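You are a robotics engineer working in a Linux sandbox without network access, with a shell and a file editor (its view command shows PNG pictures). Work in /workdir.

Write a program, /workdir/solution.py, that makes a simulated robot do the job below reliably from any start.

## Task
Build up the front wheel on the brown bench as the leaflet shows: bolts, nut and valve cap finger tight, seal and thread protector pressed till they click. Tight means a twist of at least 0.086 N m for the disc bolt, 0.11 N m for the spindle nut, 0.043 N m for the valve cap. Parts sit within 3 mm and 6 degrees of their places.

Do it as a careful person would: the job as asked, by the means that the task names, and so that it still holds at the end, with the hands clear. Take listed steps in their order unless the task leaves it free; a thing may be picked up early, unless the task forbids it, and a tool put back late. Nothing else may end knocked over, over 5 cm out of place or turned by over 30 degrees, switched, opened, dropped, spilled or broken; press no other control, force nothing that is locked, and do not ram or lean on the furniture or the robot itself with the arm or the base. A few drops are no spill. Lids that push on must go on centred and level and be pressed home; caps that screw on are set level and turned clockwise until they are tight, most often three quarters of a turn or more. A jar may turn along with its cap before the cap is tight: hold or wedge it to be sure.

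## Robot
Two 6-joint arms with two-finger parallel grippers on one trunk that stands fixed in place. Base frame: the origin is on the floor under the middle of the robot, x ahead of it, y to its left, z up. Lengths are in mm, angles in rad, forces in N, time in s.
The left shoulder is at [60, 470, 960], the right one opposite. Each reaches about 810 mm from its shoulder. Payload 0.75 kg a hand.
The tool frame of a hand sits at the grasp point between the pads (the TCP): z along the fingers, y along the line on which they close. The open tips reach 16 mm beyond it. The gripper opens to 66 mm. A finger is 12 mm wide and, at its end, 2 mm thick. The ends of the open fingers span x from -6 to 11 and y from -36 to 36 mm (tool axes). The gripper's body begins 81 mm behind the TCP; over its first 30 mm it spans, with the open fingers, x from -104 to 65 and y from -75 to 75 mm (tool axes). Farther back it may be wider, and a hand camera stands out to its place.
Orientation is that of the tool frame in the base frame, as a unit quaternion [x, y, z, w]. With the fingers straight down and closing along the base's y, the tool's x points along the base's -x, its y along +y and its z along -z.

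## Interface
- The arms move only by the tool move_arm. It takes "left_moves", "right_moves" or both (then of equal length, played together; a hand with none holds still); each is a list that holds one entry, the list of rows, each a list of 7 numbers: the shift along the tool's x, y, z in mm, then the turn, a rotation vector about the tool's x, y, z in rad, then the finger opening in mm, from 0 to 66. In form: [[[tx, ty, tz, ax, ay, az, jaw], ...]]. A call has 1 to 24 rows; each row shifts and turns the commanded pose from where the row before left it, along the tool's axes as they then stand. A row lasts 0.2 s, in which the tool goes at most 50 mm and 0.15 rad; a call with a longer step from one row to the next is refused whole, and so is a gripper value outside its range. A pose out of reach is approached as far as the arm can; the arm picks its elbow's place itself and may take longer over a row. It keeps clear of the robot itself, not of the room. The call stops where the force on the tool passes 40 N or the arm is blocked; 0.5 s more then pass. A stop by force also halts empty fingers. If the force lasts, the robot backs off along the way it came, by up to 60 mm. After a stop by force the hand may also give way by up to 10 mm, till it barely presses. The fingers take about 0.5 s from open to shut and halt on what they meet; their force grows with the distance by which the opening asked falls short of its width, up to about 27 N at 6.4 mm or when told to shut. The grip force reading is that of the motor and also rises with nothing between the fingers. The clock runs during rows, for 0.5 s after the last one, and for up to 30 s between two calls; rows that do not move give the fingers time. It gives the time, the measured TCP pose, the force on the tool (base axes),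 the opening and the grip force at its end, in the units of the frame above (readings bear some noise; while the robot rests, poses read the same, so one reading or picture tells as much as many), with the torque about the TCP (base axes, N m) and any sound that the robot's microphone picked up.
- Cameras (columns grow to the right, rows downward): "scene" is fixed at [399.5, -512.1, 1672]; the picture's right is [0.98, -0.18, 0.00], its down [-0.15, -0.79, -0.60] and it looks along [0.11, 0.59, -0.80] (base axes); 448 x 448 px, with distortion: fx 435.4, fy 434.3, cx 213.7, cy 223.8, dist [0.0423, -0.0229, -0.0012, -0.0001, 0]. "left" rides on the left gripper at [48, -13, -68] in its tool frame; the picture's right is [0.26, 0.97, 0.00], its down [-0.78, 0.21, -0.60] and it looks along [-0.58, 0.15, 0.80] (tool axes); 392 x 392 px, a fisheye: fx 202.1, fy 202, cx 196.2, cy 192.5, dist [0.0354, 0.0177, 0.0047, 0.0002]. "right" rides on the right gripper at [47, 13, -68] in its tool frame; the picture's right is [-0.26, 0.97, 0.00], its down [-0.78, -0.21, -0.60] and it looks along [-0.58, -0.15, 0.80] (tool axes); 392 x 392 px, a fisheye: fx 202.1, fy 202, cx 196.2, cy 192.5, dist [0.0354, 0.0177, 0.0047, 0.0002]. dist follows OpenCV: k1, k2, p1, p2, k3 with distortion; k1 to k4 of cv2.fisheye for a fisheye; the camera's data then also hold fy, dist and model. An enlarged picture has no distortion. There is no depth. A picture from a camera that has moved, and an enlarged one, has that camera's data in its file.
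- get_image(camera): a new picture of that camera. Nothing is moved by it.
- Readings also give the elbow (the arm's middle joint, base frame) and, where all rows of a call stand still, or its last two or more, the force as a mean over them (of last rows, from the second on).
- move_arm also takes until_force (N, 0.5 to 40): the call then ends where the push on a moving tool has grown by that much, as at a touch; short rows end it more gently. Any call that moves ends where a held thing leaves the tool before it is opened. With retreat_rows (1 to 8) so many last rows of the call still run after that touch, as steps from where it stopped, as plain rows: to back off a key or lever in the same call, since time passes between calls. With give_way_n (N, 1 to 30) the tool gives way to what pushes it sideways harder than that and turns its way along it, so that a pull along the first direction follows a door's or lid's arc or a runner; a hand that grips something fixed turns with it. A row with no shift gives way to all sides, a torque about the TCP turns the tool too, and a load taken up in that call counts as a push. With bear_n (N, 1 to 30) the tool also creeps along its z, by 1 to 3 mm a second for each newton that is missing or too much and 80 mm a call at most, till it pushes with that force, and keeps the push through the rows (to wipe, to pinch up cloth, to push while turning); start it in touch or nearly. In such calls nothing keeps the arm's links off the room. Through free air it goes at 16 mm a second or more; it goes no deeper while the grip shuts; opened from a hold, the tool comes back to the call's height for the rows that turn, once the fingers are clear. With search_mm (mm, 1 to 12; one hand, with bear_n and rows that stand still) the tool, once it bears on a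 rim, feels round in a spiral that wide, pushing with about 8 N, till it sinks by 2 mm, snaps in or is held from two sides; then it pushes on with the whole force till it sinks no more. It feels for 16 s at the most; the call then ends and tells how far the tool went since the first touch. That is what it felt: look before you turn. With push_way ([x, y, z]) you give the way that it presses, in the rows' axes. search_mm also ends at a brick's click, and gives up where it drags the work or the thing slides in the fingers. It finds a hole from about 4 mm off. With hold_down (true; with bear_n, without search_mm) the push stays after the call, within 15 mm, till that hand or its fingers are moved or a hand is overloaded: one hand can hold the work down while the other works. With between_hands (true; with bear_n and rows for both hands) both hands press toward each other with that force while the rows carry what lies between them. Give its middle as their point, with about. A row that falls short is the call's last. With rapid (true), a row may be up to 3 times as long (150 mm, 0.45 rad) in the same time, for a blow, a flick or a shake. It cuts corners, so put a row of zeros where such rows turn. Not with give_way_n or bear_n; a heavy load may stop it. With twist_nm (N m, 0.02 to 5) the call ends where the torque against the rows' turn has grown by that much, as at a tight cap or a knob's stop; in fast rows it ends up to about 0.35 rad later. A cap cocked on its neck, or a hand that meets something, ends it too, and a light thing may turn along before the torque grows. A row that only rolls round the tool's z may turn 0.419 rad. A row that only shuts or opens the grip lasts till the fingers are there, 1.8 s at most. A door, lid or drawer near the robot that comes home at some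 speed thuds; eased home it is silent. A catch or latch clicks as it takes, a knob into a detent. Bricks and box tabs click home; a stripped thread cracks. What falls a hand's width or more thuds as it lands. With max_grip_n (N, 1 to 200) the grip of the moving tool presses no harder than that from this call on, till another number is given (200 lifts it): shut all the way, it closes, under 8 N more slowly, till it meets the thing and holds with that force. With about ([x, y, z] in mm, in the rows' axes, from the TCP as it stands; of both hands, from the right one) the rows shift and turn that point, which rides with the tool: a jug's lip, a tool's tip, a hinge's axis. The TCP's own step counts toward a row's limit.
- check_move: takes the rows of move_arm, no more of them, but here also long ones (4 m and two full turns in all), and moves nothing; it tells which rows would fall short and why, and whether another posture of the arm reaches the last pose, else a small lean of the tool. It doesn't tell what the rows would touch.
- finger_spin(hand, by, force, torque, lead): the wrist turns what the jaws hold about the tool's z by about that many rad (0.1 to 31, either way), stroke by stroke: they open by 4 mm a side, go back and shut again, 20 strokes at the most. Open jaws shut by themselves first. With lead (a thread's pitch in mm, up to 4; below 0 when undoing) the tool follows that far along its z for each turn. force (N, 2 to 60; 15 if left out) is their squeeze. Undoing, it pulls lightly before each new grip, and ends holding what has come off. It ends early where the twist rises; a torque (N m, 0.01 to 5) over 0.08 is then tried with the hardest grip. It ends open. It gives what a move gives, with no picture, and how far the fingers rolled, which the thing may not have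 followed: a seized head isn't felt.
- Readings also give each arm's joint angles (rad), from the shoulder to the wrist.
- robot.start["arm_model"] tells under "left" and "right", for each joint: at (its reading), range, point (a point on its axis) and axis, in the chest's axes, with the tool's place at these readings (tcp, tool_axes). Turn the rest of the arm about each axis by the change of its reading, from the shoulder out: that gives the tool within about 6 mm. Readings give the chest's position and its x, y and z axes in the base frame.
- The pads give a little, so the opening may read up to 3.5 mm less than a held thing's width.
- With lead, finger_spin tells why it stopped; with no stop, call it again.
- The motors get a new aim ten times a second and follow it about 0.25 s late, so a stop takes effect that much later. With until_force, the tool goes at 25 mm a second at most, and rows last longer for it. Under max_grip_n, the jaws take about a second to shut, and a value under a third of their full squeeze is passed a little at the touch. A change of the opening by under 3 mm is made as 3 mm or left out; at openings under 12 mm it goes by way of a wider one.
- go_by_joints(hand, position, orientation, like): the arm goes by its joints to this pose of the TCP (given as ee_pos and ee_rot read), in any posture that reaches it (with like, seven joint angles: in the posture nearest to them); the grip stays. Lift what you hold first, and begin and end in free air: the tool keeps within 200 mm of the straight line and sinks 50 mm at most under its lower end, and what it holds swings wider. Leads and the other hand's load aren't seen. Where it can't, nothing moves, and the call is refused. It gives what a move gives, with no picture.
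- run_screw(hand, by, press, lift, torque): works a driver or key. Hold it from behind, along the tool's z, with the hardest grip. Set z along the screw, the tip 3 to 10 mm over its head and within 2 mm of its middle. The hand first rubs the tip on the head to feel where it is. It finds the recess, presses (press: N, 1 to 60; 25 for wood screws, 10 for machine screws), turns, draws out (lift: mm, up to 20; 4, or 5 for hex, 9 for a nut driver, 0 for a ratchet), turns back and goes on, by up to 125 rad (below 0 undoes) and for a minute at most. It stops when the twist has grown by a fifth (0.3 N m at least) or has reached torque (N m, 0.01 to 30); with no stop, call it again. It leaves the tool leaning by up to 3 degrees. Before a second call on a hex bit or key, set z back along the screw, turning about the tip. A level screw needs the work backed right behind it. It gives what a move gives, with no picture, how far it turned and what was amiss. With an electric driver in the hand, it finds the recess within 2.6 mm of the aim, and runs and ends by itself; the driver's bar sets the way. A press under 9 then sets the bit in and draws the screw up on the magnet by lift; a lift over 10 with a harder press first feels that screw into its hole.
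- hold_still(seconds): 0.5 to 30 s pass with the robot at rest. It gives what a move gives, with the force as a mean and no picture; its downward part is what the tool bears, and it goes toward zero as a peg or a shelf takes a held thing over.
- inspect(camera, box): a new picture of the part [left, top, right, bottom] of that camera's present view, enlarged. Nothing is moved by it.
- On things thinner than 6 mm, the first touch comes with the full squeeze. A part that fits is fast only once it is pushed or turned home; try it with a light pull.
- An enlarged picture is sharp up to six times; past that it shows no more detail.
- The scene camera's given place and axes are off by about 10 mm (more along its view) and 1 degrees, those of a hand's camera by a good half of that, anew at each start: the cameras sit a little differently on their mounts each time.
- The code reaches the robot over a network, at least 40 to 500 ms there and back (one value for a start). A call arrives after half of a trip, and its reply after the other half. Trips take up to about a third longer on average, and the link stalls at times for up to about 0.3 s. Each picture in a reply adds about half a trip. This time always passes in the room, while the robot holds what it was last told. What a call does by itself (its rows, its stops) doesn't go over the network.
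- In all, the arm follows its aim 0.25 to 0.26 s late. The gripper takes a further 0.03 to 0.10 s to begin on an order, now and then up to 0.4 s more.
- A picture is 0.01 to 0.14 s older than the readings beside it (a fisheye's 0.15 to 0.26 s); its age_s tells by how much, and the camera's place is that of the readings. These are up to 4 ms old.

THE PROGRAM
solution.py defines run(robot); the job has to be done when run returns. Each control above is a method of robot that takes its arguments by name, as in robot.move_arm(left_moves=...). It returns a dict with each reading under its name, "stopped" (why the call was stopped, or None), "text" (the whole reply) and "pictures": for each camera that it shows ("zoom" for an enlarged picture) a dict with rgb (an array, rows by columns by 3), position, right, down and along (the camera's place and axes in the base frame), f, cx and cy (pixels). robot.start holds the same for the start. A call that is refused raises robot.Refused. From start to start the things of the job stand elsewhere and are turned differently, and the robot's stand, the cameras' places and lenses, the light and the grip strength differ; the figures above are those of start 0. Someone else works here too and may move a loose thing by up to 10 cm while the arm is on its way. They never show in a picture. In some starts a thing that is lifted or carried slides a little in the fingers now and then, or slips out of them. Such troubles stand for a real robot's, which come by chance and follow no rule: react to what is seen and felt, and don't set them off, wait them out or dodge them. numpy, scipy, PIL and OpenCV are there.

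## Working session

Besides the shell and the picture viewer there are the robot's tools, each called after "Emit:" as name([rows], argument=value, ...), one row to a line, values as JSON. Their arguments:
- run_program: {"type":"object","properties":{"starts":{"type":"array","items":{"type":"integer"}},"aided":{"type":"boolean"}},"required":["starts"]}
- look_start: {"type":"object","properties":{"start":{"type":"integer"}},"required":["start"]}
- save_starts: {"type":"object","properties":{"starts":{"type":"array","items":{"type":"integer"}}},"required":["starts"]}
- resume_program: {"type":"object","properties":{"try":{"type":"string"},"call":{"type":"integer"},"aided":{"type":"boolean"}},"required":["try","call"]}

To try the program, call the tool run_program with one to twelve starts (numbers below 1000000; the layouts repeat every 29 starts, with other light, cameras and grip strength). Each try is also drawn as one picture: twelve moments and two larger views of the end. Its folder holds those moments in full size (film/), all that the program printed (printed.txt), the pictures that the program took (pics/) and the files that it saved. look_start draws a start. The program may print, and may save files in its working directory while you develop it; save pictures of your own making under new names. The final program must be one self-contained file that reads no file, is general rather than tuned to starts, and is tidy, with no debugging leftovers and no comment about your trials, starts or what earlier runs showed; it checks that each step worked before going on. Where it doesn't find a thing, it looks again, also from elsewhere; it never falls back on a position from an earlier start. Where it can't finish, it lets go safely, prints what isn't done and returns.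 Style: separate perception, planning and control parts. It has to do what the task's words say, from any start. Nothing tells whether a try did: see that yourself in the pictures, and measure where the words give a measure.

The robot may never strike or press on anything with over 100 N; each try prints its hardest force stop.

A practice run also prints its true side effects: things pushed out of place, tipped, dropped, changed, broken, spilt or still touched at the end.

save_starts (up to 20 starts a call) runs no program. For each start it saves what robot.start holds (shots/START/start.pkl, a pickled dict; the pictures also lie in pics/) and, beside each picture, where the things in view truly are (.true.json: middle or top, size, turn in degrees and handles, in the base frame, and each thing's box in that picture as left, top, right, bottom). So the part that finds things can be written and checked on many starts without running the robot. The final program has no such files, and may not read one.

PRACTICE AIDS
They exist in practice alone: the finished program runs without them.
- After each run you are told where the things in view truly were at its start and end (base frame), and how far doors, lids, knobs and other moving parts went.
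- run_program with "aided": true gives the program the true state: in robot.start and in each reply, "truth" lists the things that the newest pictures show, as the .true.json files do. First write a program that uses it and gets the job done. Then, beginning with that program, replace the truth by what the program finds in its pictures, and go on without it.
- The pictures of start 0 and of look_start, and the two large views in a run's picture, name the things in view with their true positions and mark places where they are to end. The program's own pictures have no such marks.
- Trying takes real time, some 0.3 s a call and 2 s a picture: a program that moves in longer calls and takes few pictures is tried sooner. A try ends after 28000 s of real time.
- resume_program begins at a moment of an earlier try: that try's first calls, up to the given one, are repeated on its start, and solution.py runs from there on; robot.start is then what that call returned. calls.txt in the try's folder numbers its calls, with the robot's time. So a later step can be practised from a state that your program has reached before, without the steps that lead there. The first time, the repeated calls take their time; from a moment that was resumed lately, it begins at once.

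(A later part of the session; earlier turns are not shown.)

```bash
cd /workdir; cat src/f_plan.py
```

```text
# =====================================================================================
# Planning: postures and routes that keep clear of the room
# =====================================================================================

JOINT_LOW = np.array([-3.0, -1.7, 0.33, -2.3, 0.2, -2.9])
JOINT_HIGH = np.array([3.0, 1.19, 2.9, 2.3, 2.1, 2.9])
LEANS = np.array([10, 0, 20, 30, 40, 50]) * DEG
ROOMY = 18.0    # more clearance than this makes a grip no better


@lru_cache(maxsize=64)
def hand_points(opening, lens_y=0):
    """Points on the hand's skin, in the tool's frame."""
    depths = np.array([16, 8, 0, -8, -16, -24, -32, -40, -48, -60, -73])
    back, front, inner, outer = (np.interp(depths, [-73, -48, -33, 16], sizes) for sizes in (
        [-21, -28, -22, -5], [21, 30, 25, 10.7], [0, 7, 5.5, 0], [28, 28, 24, 3]))
    points = [np.c_[x, side * (opening / 2 + y), depths]
              for x, y, side in product((back, (back + front) / 2, front), (inner, outer), (-1, 1))]
    blocks = [((-20, 20), range(-75, 76, 15), (-78, -100)),             # rail
              ((44, 66), (lens_y - 13, lens_y + 13), (-72, -95)),       # camera
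              ((-38, 32), (-20, 20), (-88, -130)),                      # body
              ((-112, -85, -60), (-23, 0, 23), (-96, -140)),            # bracket
              ((-37, 22), (-37, 0, 37), (-135, -165, -200))]            # wrist
    return np.vstack(points + [list(product(*block)) for block in blocks])


def finger_gap(tool, opening, points):
    """The least distance of these points from the two wedge-shaped fingers."""
    x, y, z = apply(inverse(tool), points).T
    back, out = 16 - z, np.abs(y) - opening / 2
    return np.max([-back, 0.94 * (-2 - 0.364 * back - x), 0.94 * (x - 8.6 - 0.37 * back),
                   0.11 * back - out, 0.95 * (out - 2 - 0.33 * back)], 0).min()


def post_points(at, radius, low, high, rings=9):
    """Points on the wall of an upright post."""
    rim = radius * level(np.arange(16) * np.pi / 8) + [at[0], at[1], 0]
    return np.vstack([rim + z * UP for z in np.linspace(low, high, rings)])


def box_gap(points, low, high):
    out = np.maximum(np.array(low) - points, points - np.array(high))
    return length(np.maximum(out, 0)) + np.minimum(out.max(-1), 0)


def post_gap(points, x, y, radius, top):
    out = np.stack([length(points[..., :2] - [x, y]) - radius, points[..., 2] - top], -1)
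    return length(np.maximum(out, 0)) + np.minimum(out.max(-1), 0)


def hand_pose(place, yaw, lean, point=TOE):
    """The tool's pose that brings a point of the hand to this place."""
    axes = tool_axes(yaw, lean)
    return pose(axes, np.asarray(place, float) - axes @ point)


def grip_pose(axis, toe, yaw, lean, roll=0.0):
    """The tool's pose with the pads at an upright axis and the toes at this height."""
    tool = hand_pose([axis[0], axis[1], 0], yaw, lean, PAD)
    tool = shifted(tool, (toe - apply(tool, TOE)[2]) * UP)
    return turned(tool, from_rotvec(roll * level(yaw)), apply(tool, PAD)) if roll else tool


def poses_round(tool, axis, angle, step=0.1):
    """The poses of a swing about an upright axis."""
    count = int(abs(angle) / step) + 1
    return [turned(tool, rot_z(angle * (i + 1) / count), axis) for i in range(count)]


def yaw_of(tool):
    return heading(np.cross(tool[:3, 1], UP))


def lean_of(tool):
    return np.arctan2(-tool[2, 0], -tool[2, 2])


def hold_of(tool, part):
    """The pose in the tool's frame of a part that the closing pads have set straight."""
    lean, rise = lean_of(tool), apply(tool, PAD)[2] - part.place[2]
    axes = tool_axes(0, lean).T
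    return pose(axes, apply(inverse(tool), part.place + rise * UP) * [1, 0, 1] - rise * axes[:, 2])


def bite_of(tool, kind, place):
    """How far an upright part could stand to either side before the pads would squeeze it out."""
    rim = polygon(np.array([(-9, 0, -4), (-2, 0, 16), (9, 0, 16), (16, 0, -4)]), 0.5).edges[:, :3]
    bites = []
    for side in (-0.5, 0.5):
        pad = apply(tool, rim + [0, side * kind.width, 0]) - place
        ahead = pad[pad[:, 2] < 0.8 * kind.height] @ level(yaw_of(tool))
        bites.append(min(ahead.max(initial=-20), -ahead.min(initial=20)))
    return min(bites) + 0.1 * kind.width


def poses_between(a, b, count):
    turn = to_rotvec(a[:3, :3].T @ b[:3, :3])
    start, way = apply(a, TIP), apply(b, TIP) - apply(a, TIP)
    steps = [(a[:3, :3] @ from_rotvec(turn * t), t) for t in np.arange(1, count + 1) / count]
    return [pose(axes, start + way * t - axes @ TIP) for axes, t in steps]


class Room:
    """What the arms have to keep clear of. Loose things are lists of upright posts."""

    def __init__(self):
        self.wheel = None
        self.posts = {}

    @property
    def hub(self):
        return self.wheel[:3, 3]

    def note(self, part):
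        self.posts[part] = [(*part.place[:2], 0.55 * part.kind.width, part.top[2])]

    def forget(self, place):
        """Drops the parts that were noted at this place."""
        self.posts = {thing: posts for thing, posts in self.posts.items()
                      if not (isinstance(thing, Part) and length(thing.place - place) < 15)}

    def small_posts(self):
        return [post for thing, posts in self.posts.items() if not isinstance(thing, str)
                for post in posts]

    def note_wheel(self, wheel):
        self.wheel = wheel
        x, y, _ = self.hub
        self.posts["hub"] = [(x, y, 50, SPIGOT + 10), (x, y, 6, SPINDLE_TOP + 6), (x, y, 110, SPIGOT)]
        x, y, z = apply(wheel, VALVE)
        self.posts["valve"] = [(x, y, 6, z + 6)]

    def gap(self, points, ignore=()):
        """Distance from each point to the nearest obstacle."""
        gaps = [box_gap(points, (-900, -612, 0), (181, 612, 836))]
        if "bench" not in ignore:
            gaps.append(points[..., 2] - BENCH)
        if self.wheel is None:
            return np.minimum(gaps[0], box_gap(points, (250, -900, 0), (2000, 900, SPINDLE_TOP)))
        own = points - [self.hub[0], self.hub[1], 0]
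        radius = length(own[..., :2])
        gaps += [np.hypot(radius - 246, own[..., 2] - 815) - 35,                # tyre
                 post_gap(own, 0, 0, 215, 838),                                 # rim and spokes
                 box_gap(np.abs(own), (0, 152, 0), (226, 225, 775)),            # wheel stand
                 box_gap(own, (143, -2000, 0), (900, 2000, 902)),               # shelf
                 box_gap(own, (150, -330, 0), (900, 330, 1200)),                # leaflet
                 box_gap(own, (-2000, 565, 0), (900, 2000, 2000)),              # wall
                 box_gap(own, (-340, -2000, 0), (900, -560, 765))]              # the next bench
        gaps += [post_gap(points, *post) for name, posts in self.posts.items()
                 if name not in ignore for post in posts]
        return np.min(gaps, 0)

    def is_free(self, spot):
        return self.gap(spot + 3 * UP, ["bench"]) > 35


@dataclass(order=True)
class Grasp:
    """A pose of the tool for taking a part; grasps compare by their merit."""
    merit: float = -np.inf
    tool: np.ndarray = field(default=None, compare=False)
    opening: float = 0.0


@dataclass(order=True)
class Stroke:
    """A turn of the leaning hand about an upright axis, clockwise from first to last.

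    Where the spindle leaves no room for that, it is taken between the fingers as a brace: the left
    finger rests on it while the right one bears on the part.
    """
    merit: float
    lean: float
    first: float
    last: float
    brace: np.ndarray = field(default=None, compare=False)      # the spindle, seen from the axis

    @property
    def middle(self):
        return (self.first + self.last) / 2

    @property
    def entry(self):
        """A heading with which the hand can come down holding the part."""
        return self.middle if self.brace is None else heading(-self.brace)

    def spread(self, yaw):
        """By how much the brace keeps the fingers wider than the part."""
        return 0.0 if self.brace is None else max(0.0, rot_z(-yaw) @ self.brace @ [0.11, 1, 0])

    def tools(self, axis, toe):
        """The poses from first to last; a braced finger also draws back to roll the part."""
        count = int((self.first - self.last) / 0.138) + 2
        leads = np.linspace(2, -2, count) * (self.brace is not None)
        return [grip_pose(axis + rot_z(yaw) @ [lead, self.spread(yaw) / 2, 0], toe, yaw, self.lean)
                for yaw, lead in zip(np.linspace(self.first, self.last, count), leads)]


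class Planner:
    """Finds the postures and routes of one arm."""

    def __init__(self, linkage, room):
        self.linkage, self.room = linkage, room
        self.lens_y = -14 * np.sign(linkage.shoulder[1])

    def bearing_of(self, place):
        return heading(np.asarray(place) - self.linkage.shoulder)

    def reaches(self, tool, elbow=0.0):
        """Whether the arm can take this pose with its elbow bent by at least so much."""
        q = self.linkage.joints(tool)
        return bool(np.all(q > JOINT_LOW) and np.all(q < JOINT_HIGH) and q[2] > elbow)

    def strain(self, tool):
        """Grows as the arm nears its full stretch, or the wrist is straight or wound up."""
        q = self.linkage.joints(tool)
        return (np.interp(q[2], [0.3, 0.75, 1.1], [3.2, 0.5, 0]) + 6 * max(0, 0.5 - q[4])
                + 0.4 * abs(q[3]) + 0.4 * abs(q[5]))

    def clearance(self, tool, opening, ignore=(), load=()):
        """The least distance of the hand, its load and the forearm from the room."""
        skin = np.vstack([hand_points(round(opening), self.lens_y), np.reshape(load, (-1, 3))])
        _, points, _ = self.linkage.frames(self.linkage.joints(tool))
        gaps = self.room.gap(np.vstack([apply(tool, skin), np.linspace(points[2], points[3], 5)]),
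                             ignore)
        return min(gaps[:-5].min(), gaps[-5:].min() - 40)

    def grasp(self, kind, place, leans, turn=None, ignore=()):
        """The best plain grip on an upright part; turn is that of its flats."""
        best, bearing, opening = Grasp(), self.bearing_of(place), kind.width + 12
        yaws = bearing + np.arange(-100, 101, 10) * DEG
        if kind.flats and turn is not None:
            yaws = bearing + wrap(turn - bearing, 60 * DEG) + np.arange(-2, 3) * 60 * DEG
        for lean, yaw in product(leans, yaws):
            tool = grip_pose(place, place[2] + kind.toe, yaw, lean)
            if self.reaches(tool) and self.reaches(shifted(tool, 40 * UP)):
                ease = 30 - 4 * self.strain(tool) - 6 * abs(lean - leans[0])
                if ease + ROOMY > best.merit:
                    gap = self.clearance(tool, opening, ("bench", *ignore))
                    if gap > 6 and ease + min(gap, ROOMY) > best.merit:
                        best = Grasp(ease + min(gap, ROOMY), tool, opening)
        return best

    def cramped_grasp(self, kind, place, ignore):
        """The best grip, rolled or shallow if need be, on a part that is hard to get at."""
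        opening = (1.15 if kind.flats else 1) * kind.width + 7

        def grasp(settings):
            yaw, lean, roll, higher, shorter = settings
            toe = max(kind.toe, 2 + (opening / 2 + 2) * abs(np.sin(roll))) + 10 * higher
            tool = grip_pose(place - 10 * shorter * level(yaw), place[2] + toe, yaw, lean, roll)
            if not (self.reaches(tool) and -0.3 < lean < 1 and abs(roll) < 0.6 and higher >= 0):
                return Grasp()
            body = apply(tool, hand_points(round(opening), self.lens_y)[132:])
            gap = min(self.clearance(tool, opening, ("bench", *ignore)), body[:, 2].min() - BENCH)
            return Grasp(np.interp(gap, [-100, 3, 10], [-100, 3, 6]) - 0.5 * self.strain(tool)
                         + np.interp(bite_of(tool, kind, place), [-20, 2.5, 5], [-45, 0, 2])
                         - 4 * abs(roll) - higher, tool, opening)

        steps = np.random.default_rng(0).normal(size=(300, 5)) * np.geomspace(0.15, 0.01, 300)[:, None]
        grid = product(np.arange(0, 6.28, 0.25), np.arange(-0.1, 1, 0.2), (-0.5, -0.25, 0, 0.25, 0.5))
        found = []
        for settings in sorted(([*g, 0.1, 0] for g in grid), key=grasp)[-4:]:
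            best = grasp(settings)
            for step in steps:
                other = grasp(settings + step)
                if other > best:
                    best, settings = other, settings + step
            found.append(best)
        return max(found)

    def way_out(self, grasp, count, ignore):
        """Poses, 5 mm apart, that lead up from a grip; the first keep the part between the pads."""
        path, across = [grasp.tool], grasp.tool[:3, 1]
        ways = np.vstack([UP, *(level(np.arange(8) * np.pi / 4) + z * UP for z in (3, 1, 0.15))])
        for step in range(count):
            options = unit(ways - (step < 4) * np.outer(ways @ across, across))
            tools = list(filter(self.reaches, (shifted(path[-1], 5 * way) for way in options
                                               if way[2] > 0)))
            path.append(max(tools or path[-1:], key=lambda tool: 0.4 * tool[2, 3] + min(
                self.clearance(tool, grasp.opening, ("bench", *ignore)), 6 + step / 2)))
        return path

    def views(self, place, distance=200):
        """Merits and poses, the best first, of slanting looks at a place along the fingers."""
        views, yaws = [], self.bearing_of(place) + np.arange(-80, 81, 20) * DEG
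        for yaw, lean in product(yaws, np.array([10, 25, 40, 55]) * DEG):
            tool = hand_pose(place, yaw, lean, np.array([48 - 0.2 * distance, 0, distance - 70]))
            if self.reaches(tool) and self.clearance(tool, 66) > 25:
                sight = np.linspace(place, apply(tool, LENS), 9)[2:]
                gap = self.room.gap(sight, ("bench", *self.room.posts)).min()
                views.append((min(gap, 60) / 20 - self.strain(tool) - 3 * abs(lean - 25 * DEG), tool))
        return sorted(views, key=lambda view: -view[0])

    def varied_views(self, place, count):
        """Poses, as unlike as can be, in which the camera sees the place ahead of the fingers."""
        bearing, tools = self.bearing_of(place), []
        nearest = min(length((place - self.linkage.shoulder)[:2]) - 20, 700)
        for back, side, height, yaw, lean in product((0, 60, 130), (-130, 0, 130), (955, 1020, 1090),
                                                     range(-75, 76, 25), range(0, 61, 15)):
            tip = self.linkage.shoulder * [1, 1, 0] + rot_z(bearing) @ [nearest - back, side, height]
            tool = hand_pose(tip, bearing + yaw * DEG, lean * DEG)
            sight = unit(place - apply(tool, LENS))
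            x, y, z = sight @ tool[:3, :3]
            if (sight[2] < -0.5 and -0.25 * z < x < 0.15 * z and abs(y) < 0.6 * z
                    and self.reaches(tool) and self.strain(tool) < 2
                    and self.clearance(tool, 66) > 40):
                tools.append(tool)
        joints, chosen = np.array([self.linkage.joints(tool) for tool in tools]), []
        novelty = 1 / (1 + length(joints - joints.mean(0)))
        for _ in range(min(count, len(tools))):
            chosen.append(novelty.argmax())
            novelty = length((joints[:, None] - joints[chosen]) * [4, 2, 2, 1, 2, 1]).min(1)
        return [tools[i] for i in chosen]

    def strokes(self, axis, toes, opening, angle, posts=None):
        """For each lean, the best first, a turn of up to this angle that is free at these heights."""
        found, yaws = {}, self.bearing_of(axis) + np.arange(120, -121, -3) * DEG
        for lean in np.arange(5, 51 if posts is None else 56, 5) * DEG:
            run = []
            for yaw in yaws:
                tools = [grip_pose(axis, toe, yaw, lean) for toe in toes]
                if not (all(self.reaches(tool, 0.6) for tool in tools)
                        and (posts is None or finger_gap(tools[0], opening, posts) > 2)
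                        and self.clearance(tools[0], opening, ("hub", "valve")) > 6):
                    run = []
                    continue
                run = [item for item in run if item[0] - yaw < angle + DEG]
                run.append((yaw, max(map(self.strain, tools))))
                merit = np.sqrt(run[0][0] - yaw) - 0.25 * lean - 0.12 * max(s for _, s in run)
                stroke = Stroke(merit, lean, run[0][0], yaw)
                found[lean] = max(stroke, found.get(lean, stroke))
        return sorted(found.values(), reverse=True)

    def bolt_strokes(self, axis):
        """Free strokes past the spindle, or braced ones where those would be too short."""
        hub, toes = self.room.hub, (872, 900)
        free = self.strokes(axis, toes, 22, 120 * DEG, post_points(hub, 6, SPIGOT, SPINDLE_TOP))
        line_to_bolt, braced = heading(axis - hub), []
        if free and free[0].first - free[0].last > 38 * DEG:
            return free
        for lean in np.array([40, 45, 50, 55]) * DEG:
            yaws = [yaw for yaw in line_to_bolt + np.arange(45, -4, -3) * DEG
                    if self.reaches(grip_pose(axis, toes[0] + 8, yaw, lean), 0.55)]
            if yaws and yaws[-1] < line_to_bolt:
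                strain = max(self.strain(grip_pose(axis, toes[1], yaw, lean)) for yaw in yaws)
                braced.append(Stroke(np.sqrt(yaws[0] - yaws[-1]) - 0.25 * lean - 0.12 * strain,
                                     lean, yaws[0], yaws[-1], hub - axis))
        return sorted(braced, reverse=True) or free

    def lifted(self, tool, by):
        """The pose that much higher, drawn in as far as the arm's reach demands."""
        tool = shifted(tool, by * UP)
        wrist = self.linkage.wrist(tool)
        excess = length(wrist[:2]) - np.sqrt(max(595 ** 2 - wrist[2] ** 2, 0))
        return shifted(tool, -max(excess, 0) * level(heading(wrist)))

    def swing(self, a, b, step):
        """Postures from one pose to another with every joint moving evenly."""
        qa, qb = self.linkage.joints(a), self.linkage.joints(b)
        marks = [self.linkage.tool(q) for q in np.linspace(qa, qb, 5)]
        hops = [twist_between(*pair) for pair in zip(marks, marks[1:])]
        count = 4 * max(max(length(hop[:3]) / step, length(hop[3:]) / 0.11) for hop in hops)
        count = int(max(count, np.abs(qb - qa).max() / 0.15)) + 1
        return [self.linkage.tool(q) for q in np.linspace(qa, qb, count + 1)[1:]]

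    def route(self, start, goal, opening, load=(), step=35):
        """Poses that lead up, across and down, no higher than it takes to keep clear."""
        def least_gap(path):
            return min(self.clearance(tool, opening, load=load) for tool in path)

        def leg(a, b):
            return poses_between(a, b, int(np.ceil(length(b[:3, 3] - a[:3, 3]) / (0.6 * step))))

        best = -np.inf, self.swing(start, goal, step)
        for height in np.arange(min(start[2, 3], goal[2, 3]), 1120, 25):
            above = [self.lifted(tool, height - tool[2, 3]) if height > tool[2, 3] + 1 else tool
                     for tool in (start, goal)]
            up, down = leg(start, above[0]), leg(goal, above[1])
            up, down = ([end] + list(takewhile(self.reaches, way))
                        for end, way in ((start, up), (goal, down)))
            across = self.swing(up[-1], down[-1], step)
            gap = least_gap([up[-1]] + across)
            if gap > best[0] + 1:
                best = gap, up[1:] + across + down[-2::-1]
            if gap > 28:
                break
        return best[1]


def bench_cells(hub):
    """Middles of the patches into which the bench top round the wheel is parted."""
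    rows = np.arange(-280, 120, 95)
    return [np.array([hub[0] + x, hub[1] + y, BENCH]) for i, x in enumerate(rows)
            for y in np.arange(-465, 500, 95)[::(-1) ** i] if np.hypot(x, y) > 270]


@dataclass
class Handover:
    """A standing part that each planner has to be able to grip with one of its leans."""
    kind: Kind
    users: list
    height: float = 0.0

    def rate(self, spot, ignore=(), least=-np.inf):
        """The merit of the poorest grip there, if it can pass the least, and the best turn."""
        best = least, None
        for turn in np.arange(6) * 10 * DEG if self.kind.flats else [None]:
            merit = np.inf
            for planner, leans in self.users:
                if merit > best[0]:
                    grasp = planner.grasp(self.kind, spot + self.height * UP, leans, turn, ignore)
                    merit = min(merit, grasp.merit)
            best = max(best, (merit, turn), key=lambda option: option[0])
        return best


def handover_spot(room, handovers):
    """The free place on the bench that suits all these handovers best, or None."""
    best = -np.inf, None
    for x, y in product(np.arange(-295, -90, 15), np.arange(-440, -60, 15)):
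        spot, merit = np.array([room.hub[0] + x, room.hub[1] + y, BENCH]), np.inf
        if room.is_free(spot):
            for handover in handovers:
                merit = min(merit, handover.rate(spot, least=best[0])[0])
            best = max(best, (merit, spot), key=lambda option: option[0])
    return best[1]


DISC_PAD = np.array([3.4, 0.0, 6.0])     # the point of the hand that holds the disc's inner ring
DISC_ROLL = 25 * DEG


def ring_grip(window, side, lean, roll):
    """One finger in the disc's middle and one in a window; the roll keeps the disc from sagging."""
    place = 41.2 * level(window) - DISC_THICKNESS / 2 * UP
    tool = hand_pose(place, window + side * np.pi / 2, lean, DISC_PAD)
    return turned(tool, from_rotvec(-roll * level(window + np.pi / 2)), place)


def plan_disc(planner, disc):
    """The tool's pose in the disc's frame for taking it, and its pose for letting go on the hub."""
    hub, best = planner.room.hub, (np.inf, None)
    spindle = post_points(hub, 6, SPIGOT, SPINDLE_TOP)
    offsets = [r * level(a) for r in range(0, 19, 2) for a in np.arange(16 if r else 1) * np.pi / 8]
    for lean, side, window in product(np.arange(10, 51, 5) * DEG, (1, -1),
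                                      np.array([22.5, -22.5, 157.5, -157.5]) * DEG):
        grip = ring_grip(window, side, lean, DISC_ROLL)
        take = disc @ grip
        if not (all(planner.reaches(shifted(take, z * UP), 0.9) for z in (0, 120))
                and planner.clearance(take, 33, ("bench", "disc")) > 8):
            continue
        for quarter, roll in product(np.arange(4) * np.pi / 2, np.array([22, 18, 14, 10]) * DEG):
            give = shifted(ring_grip(quarter + window, side, lean, roll), hub)
            give = shifted(give, (SPIGOT + 1.5 - apply(give, hand_points(25))[:, 2].min()) * UP)
            cost = planner.strain(take) + planner.strain(shifted(give, 55 * UP)) + 7 * (lean - roll)
            for offset in takewhile(lambda offset: cost + length(offset) / 6 < best[0], offsets):
                tool = shifted(give, offset)
                if (finger_gap(tool, 31, spindle) > 2.5
                        and planner.reaches(shifted(tool, 55 * UP), 0.9)):
                    best = cost + length(offset) / 6, (grip, tool)
                    plan_disc.note = (round(window / DEG), side, round(lean / DEG), round(roll / DEG), offset)  # say(
    return best[1]


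def spoke_grip(planner):
    """The tool's pose, in the frame of the disc on the hub, that holds one of its near spokes."""
    seat, depth, grips = pose(at=planner.room.hub + DISC_THICKNESS * UP), 11, []
    for spoke, lean in product(np.array([135, 180]) * DEG, np.arange(10, 36, 5) * DEG):
        radius = 68.5 - (depth * np.tan(lean + 20 * DEG) - 10 * np.cos(lean)) / 2
        grip = hand_pose(radius * level(spoke) - depth * UP, spoke + np.pi, lean)
        if planner.reaches(shifted(seat @ grip, 30 * UP)):
            grips.append((planner.strain(seat @ grip) + abs(lean - 20 * DEG), grip))
    return min(grips, key=lambda option: option[0])[1]
```

```bash
cd /workdir; cat src/g_arm.py; sed -n 1,100p src/a_geometry.py
```

```text
# =====================================================================================
# Control: one soft arm
# =====================================================================================

class Trouble(Exception):
    """A step didn't work."""


class Lost(Trouble):
    """A part isn't where it was thought to be."""

    def __init__(self, part, where):
        super().__init__(f"the {part.kind.name} isn't {where}")
        self.part = part


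class Arm:
    """Moves one hand to true poses, allowing for its joints' friction, sag and give."""
    PLAY = np.array([2.6, 6.5, 5, 2.5, 3, 3]) * 1e-3        # rad by which friction holds joints back
    DRAG = np.array([1, 1, 0, 5]) * 1e-3                    # more of it, to the N m of the arm's weight
    STICK = np.array([0.6, 1, 1, 0.7, 1, 0.7])              # how much of that outlasts a row
    SAG = np.array([2.35, 1.9, 8, 3]) * 1e-3                # rad to the N m of the arm's weight
    GIVE = np.array([14.5, 4.1, 3.2, 19, 11, 90]) * 1e-3    # rad to the N m of a load
    RUN_UP = np.array([-3, 12, -10, -3, -5, -3]) * 1e-3     # the last motion before a precise stop
    OPEN = 66.0

    def __init__(self, robot, side, calibration, planner):
        self.robot, self.side, self.calibration, self.planner = robot, side, calibration, planner
        self.linkage = planner.linkage
        self.jaw, self.load, self.weight, self.sounds = self.OPEN, (), 0.0, []
        self.lag = np.zeros(6)
        self.read(robot.start)
        self.rest()

    def read(self, reply):
        def reading(name):
            return np.array(reply[f"{self.side}_{name}"], float)

        axes = Rotation.from_quat(reading("ee_rot")).as_matrix()
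        self.joints = self.linkage.joints(pose(axes, reading("ee_pos")))
        self.posture, self.force = reading("joint angles"), reading("wrist_force")
        self.width, self.torque = float(reading("gripper_width")), reading("wrist_torque")
        self.still = False
        if reply.get("heard"):
            self.sounds.append(str(reply["heard"]))
        return reply

    @property
    def tool(self):
        return self.calibration.true_tool(self.side, self.joints)

    def at(self, point=TOE):
        return apply(self.tool, point)

    def send(self, aims, **options):
        """Plays commanded poses as rows; tells why that was stopped, or None."""
        rows, before = [], self.aim
        for aim in aims:
            hop = twist_between(before, aim)
            count = int(max(length(hop[:3]) / 45, length(hop[3:]) / 0.145)) + 1
            for step in poses_between(before, aim, count):
                rows.append((step, [float(v) for v in (*twist_between(before, step), self.jaw)]))
                before = step
        for first in range(0, len(rows), 24):
            batch = rows[first:first + 24]
            self.aim = batch[-1][0]
            moves = {f"{self.side}_moves": [[row for _, row in batch]]}
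            reply = self.read(self.robot.move_arm(**moves, **options))
            if reply["stopped"] or "out of reach" in reply["text"]:
                self.rest()
                return reply["stopped"] or "out of reach"
        return None

    def command(self, aim):
        """Sets the commanded pose outright, which suits only one that is very near."""
        try:
            self.aim, before = aim, self.aim
            self.read(self.robot.go_by_joints(
                hand=self.side, position=aim[:3, 3].tolist(), like=self.posture.tolist(),
                orientation=Rotation.from_matrix(aim[:3, :3]).as_quat().tolist()))
        except self.robot.Refused:
            self.aim = before
            return False
        return True

    def rest(self):
        """Takes the present pose as the commanded one, which a stop leaves unknown."""
        self.goal, self.way, self.push = self.tool, np.zeros(6), np.zeros(3)
        self.aim = self.linkage.tool(self.joints)
        self.command(self.aim_for(self.joints))

    def give(self, q, push, point):
        """How far the joints yield when this point of the hand pushes with that force."""
        levers = self.linkage.jacobian(q, apply(self.linkage.tool(q), point))[:3] / 1000
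        return self.GIVE * (push @ levers)

    def aim_for(self, q, point=TOE):
        """The command under which the joints come to these readings, the way they now move."""
        torques = self.calibration.weight_torques(self.side, q)
        play = self.PLAY + np.r_[0, self.DRAG * np.abs(torques), 0]
        lag = self.lag * (1 if self.weight else (1 + self.way * np.sign(self.RUN_UP)) / 2)
        give = self.give(q, self.push, point)
        if self.weight:
            give += self.give(q, self.weight * UP, np.mean(self.load, 0))
        return self.linkage.tool(q + lag + play * self.way + give - np.r_[0, self.SAG * torques, 0])

    def follow(self, tools, push=(0, 0, 0), point=TOE, opening=None, **options):
        """Takes any new opening and goes through the poses, while the push changes by 5 N a row."""
        start, change = self.push, np.array(push, float) - self.push
        rise = max(1, int(np.ceil(length(change) / 5)))
        aims, before = [], self.calibration.joints_for(self.side, self.goal)
        tools = list(tools) + [tools[-1]] * (rise - len(tools))
        path = [self.calibration.joints_for(self.side, tool) for tool in tools]
        if np.any(path < np.minimum(JOINT_LOW, before) - 0.12) or np.any(path > JOINT_HIGH + 0.1):
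            raise Trouble(f"the {self.side} arm can't take a pose that the step needs")
        for row, q in enumerate(path):
            self.way, before = np.clip(self.STICK * self.way + (q - before) / 0.004, -1, 1), q
            self.push = start + change * min(1, (row + 1) / rise)
            aims.append(self.aim_for(q, point))
        if opening is not None:
            self.jaw, aims = opening, [self.aim] + aims
        self.goal = tools[-1]
        return self.send(aims, **options)

    def move(self, tool, step=12.0, **options):
        """Goes straight, by so many mm a row."""
        hop = twist_between(self.goal, tool)
        count = int(max(length(hop[:3]) / step, length(hop[3:]) / 0.08)) + 1
        return self.follow(poses_between(self.goal, tool, count), **options)

    def shift(self, by, **options):
        return self.move(shifted(self.goal, by), **options)

    def rise(self, height):
        """Goes straight up till the toes are truly this high."""
        for _ in range(4):
            if self.at()[2] < height:
                self.move(self.planner.lifted(self.goal, height + 4 - self.at()[2]), step=8)

    def bear_with(self, stopped, count):
        """Near full stretch the joints' friction alone may pass for a force and stop the arm."""
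        if count > 3 or self.joints[2] > 1.15 or "force" not in stopped:
            raise Trouble(f"the {self.side} arm was {stopped}")

    def travel(self, tool, step=35.0):
        """Goes there round what is in the way."""
        self.lag = 0.7 * self.lag
        for count in range(1, 9):
            stopped = self.follow(self.planner.route(self.goal, tool, max(self.jaw, self.width),
                                                     self.load, step))
            if not stopped:
                return
            self.bear_with(stopped, count)

    def approach(self, tool):
        """Comes to a near pose with each joint on the same side of its friction every time."""
        q = self.calibration.joints_for(self.side, tool)
        self.way = -np.sign(self.RUN_UP)
        stopped = self.send([self.aim_for(q - self.RUN_UP)])
        if stopped:
            return stopped
        self.goal, self.way = tool, np.sign(self.RUN_UP)
        return None if self.command(self.aim_for(q)) else self.send([self.aim_for(q)])

    def is_at(self, tool, point, side, height, slack=1.0):
        miss = self.at(point) - apply(tool, point)
        return max(length(miss[:2]) / side, abs(miss[2]) / height,
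                   length(twist_between(self.tool, tool)[3:]) / DEG) < slack

    def settle(self, tool, point=TOE, side=0.7, height=1.2):
        """Corrects the command, in free air, till the point is about that near to its place."""
        stops, lag = 0, self.lag
        for slack in (1, 1, 1.1, 1.25, 1.4, 1.6, 1.8, 2, 2.5, 3):
            far = length(twist_between(self.goal, tool) * [1, 1, 1, 100, 100, 100]) > 3
            stopped = (far or self.weight or self.push.any()) and self.move(tool, step=8)
            if not (stopped or self.weight or side > 1.3 and self.is_at(tool, point, side, height)):
                stopped = self.approach(tool)
            if stopped:
                stops += 1
                self.bear_with(stopped, stops)
            elif self.is_at(tool, point, side, height, slack):
                return
            else:
                self.learn(0.9 if length(self.at(point) - apply(tool, point)) > 1.5 else 0.5)
        say("unsettled", self.at(point) - apply(tool, point))
        self.lag = lag

    def learn(self, gain):
        miss = self.calibration.joints_for(self.side, self.goal) - self.joints
        self.lag = np.clip(self.lag + gain * miss, -0.025, 0.025)

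    def drag(self, tool, point, limit, near=0.4):
        """Pulls a held thing level with a growing force till the point is at its place."""
        push = np.zeros(3)
        for _ in range(12):
            stopped = self.move(tool, step=3, push=push, point=point)
            miss = (apply(tool, point) - self.at(point))[:2]
            if stopped or length(miss) < near:
                break
            levers = self.linkage.jacobian(self.joints, self.at(point))[:2]
            push[:2] += 700 * np.linalg.solve(levers * self.GIVE @ levers.T, miss)
            push *= min(1, limit / length(push))

    def relax(self):
        """Stops pushing on what the hand touches."""
        self.move(self.tool)

    def grip(self, opening):
        self.jaw = np.clip(opening, 0, self.OPEN)
        self.send([self.aim])
        return self.width

    def wait(self, seconds=0.5):
        self.read(self.robot.hold_still(seconds=seconds))
        self.still = True

    def come_to_rest(self):
        if not self.still:
            self.wait(0.6)


"""Builds up the front wheel on the bench as its leaflet shows."""
from dataclasses import dataclass, field
from functools import lru_cache, partial
from itertools import product, takewhile

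import cv2
import numpy as np
from scipy.spatial.transform import Rotation

# =====================================================================================
# Geometry (mm, rad; poses are 4 x 4 matrices)
# =====================================================================================

DEG = np.pi / 180
SIXTHS = np.arange(6) * 60 * DEG
UP = np.array([0.0, 0.0, 1.0])


def rot_x(a):
    c, s = np.cos(a), np.sin(a)
    return np.array([[1, 0, 0], [0, c, -s], [0, s, c]])


def rot_y(a):
    c, s = np.cos(a), np.sin(a)
    return np.array([[c, 0, s], [0, 1, 0], [-s, 0, c]])


def rot_z(a):
    c, s = np.cos(a), np.sin(a)
    return np.array([[c, -s, 0], [s, c, 0], [0, 0, 1]])


def from_rotvec(v):
    return cv2.Rodrigues(np.array(v, float))[0]


def to_rotvec(rot):
    return Rotation.from_matrix(rot).as_rotvec()


def pose(rot=np.eye(3), at=(0, 0, 0)):
    out = np.eye(4)
    out[:3, :3], out[:3, 3] = rot, at
    return out


def inverse(frame):
    return pose(frame[:3, :3].T, -frame[:3, :3].T @ frame[:3, 3])


def apply(frame, points):
    return np.asarray(points, float) @ frame[:3, :3].T + frame[:3, 3]


def shifted(frame, by):
    return pose(frame[:3, :3], frame[:3, 3] + by)


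def turned(frame, rot, about):
    return pose(rot @ frame[:3, :3], about + rot @ (frame[:3, 3] - about))


def nudged(frame, twist):
    """The frame after a small shift and turn along its own axes."""
    return frame @ pose(from_rotvec(twist[3:]), twist[:3])


def twist_between(a, b):
    step = inverse(a) @ b
    return np.r_[step[:3, 3], to_rotvec(step[:3, :3])]


def adjoint(frame):
    """Carries a twist from the frame's own axes into those of its parent."""
    rot, out = frame[:3, :3], np.zeros((6, 6))
    out[:3, :3] = out[3:, 3:] = rot
    out[:3, 3:] = np.cross(frame[:3, 3], rot.T).T
    return out


def length(v):
    return np.linalg.norm(v, axis=-1)


def unit(v):
    return v / (length(v)[..., None] + 1e-12)


def heading(v):
    return np.arctan2(v[1], v[0])


def level(angle):
    """Level unit vectors with these headings."""
    return np.stack([np.cos(angle), np.sin(angle), np.zeros_like(angle, float)], -1)


def wrap(angle, period=2 * np.pi):
    return (angle + period / 2) % period - period / 2
```

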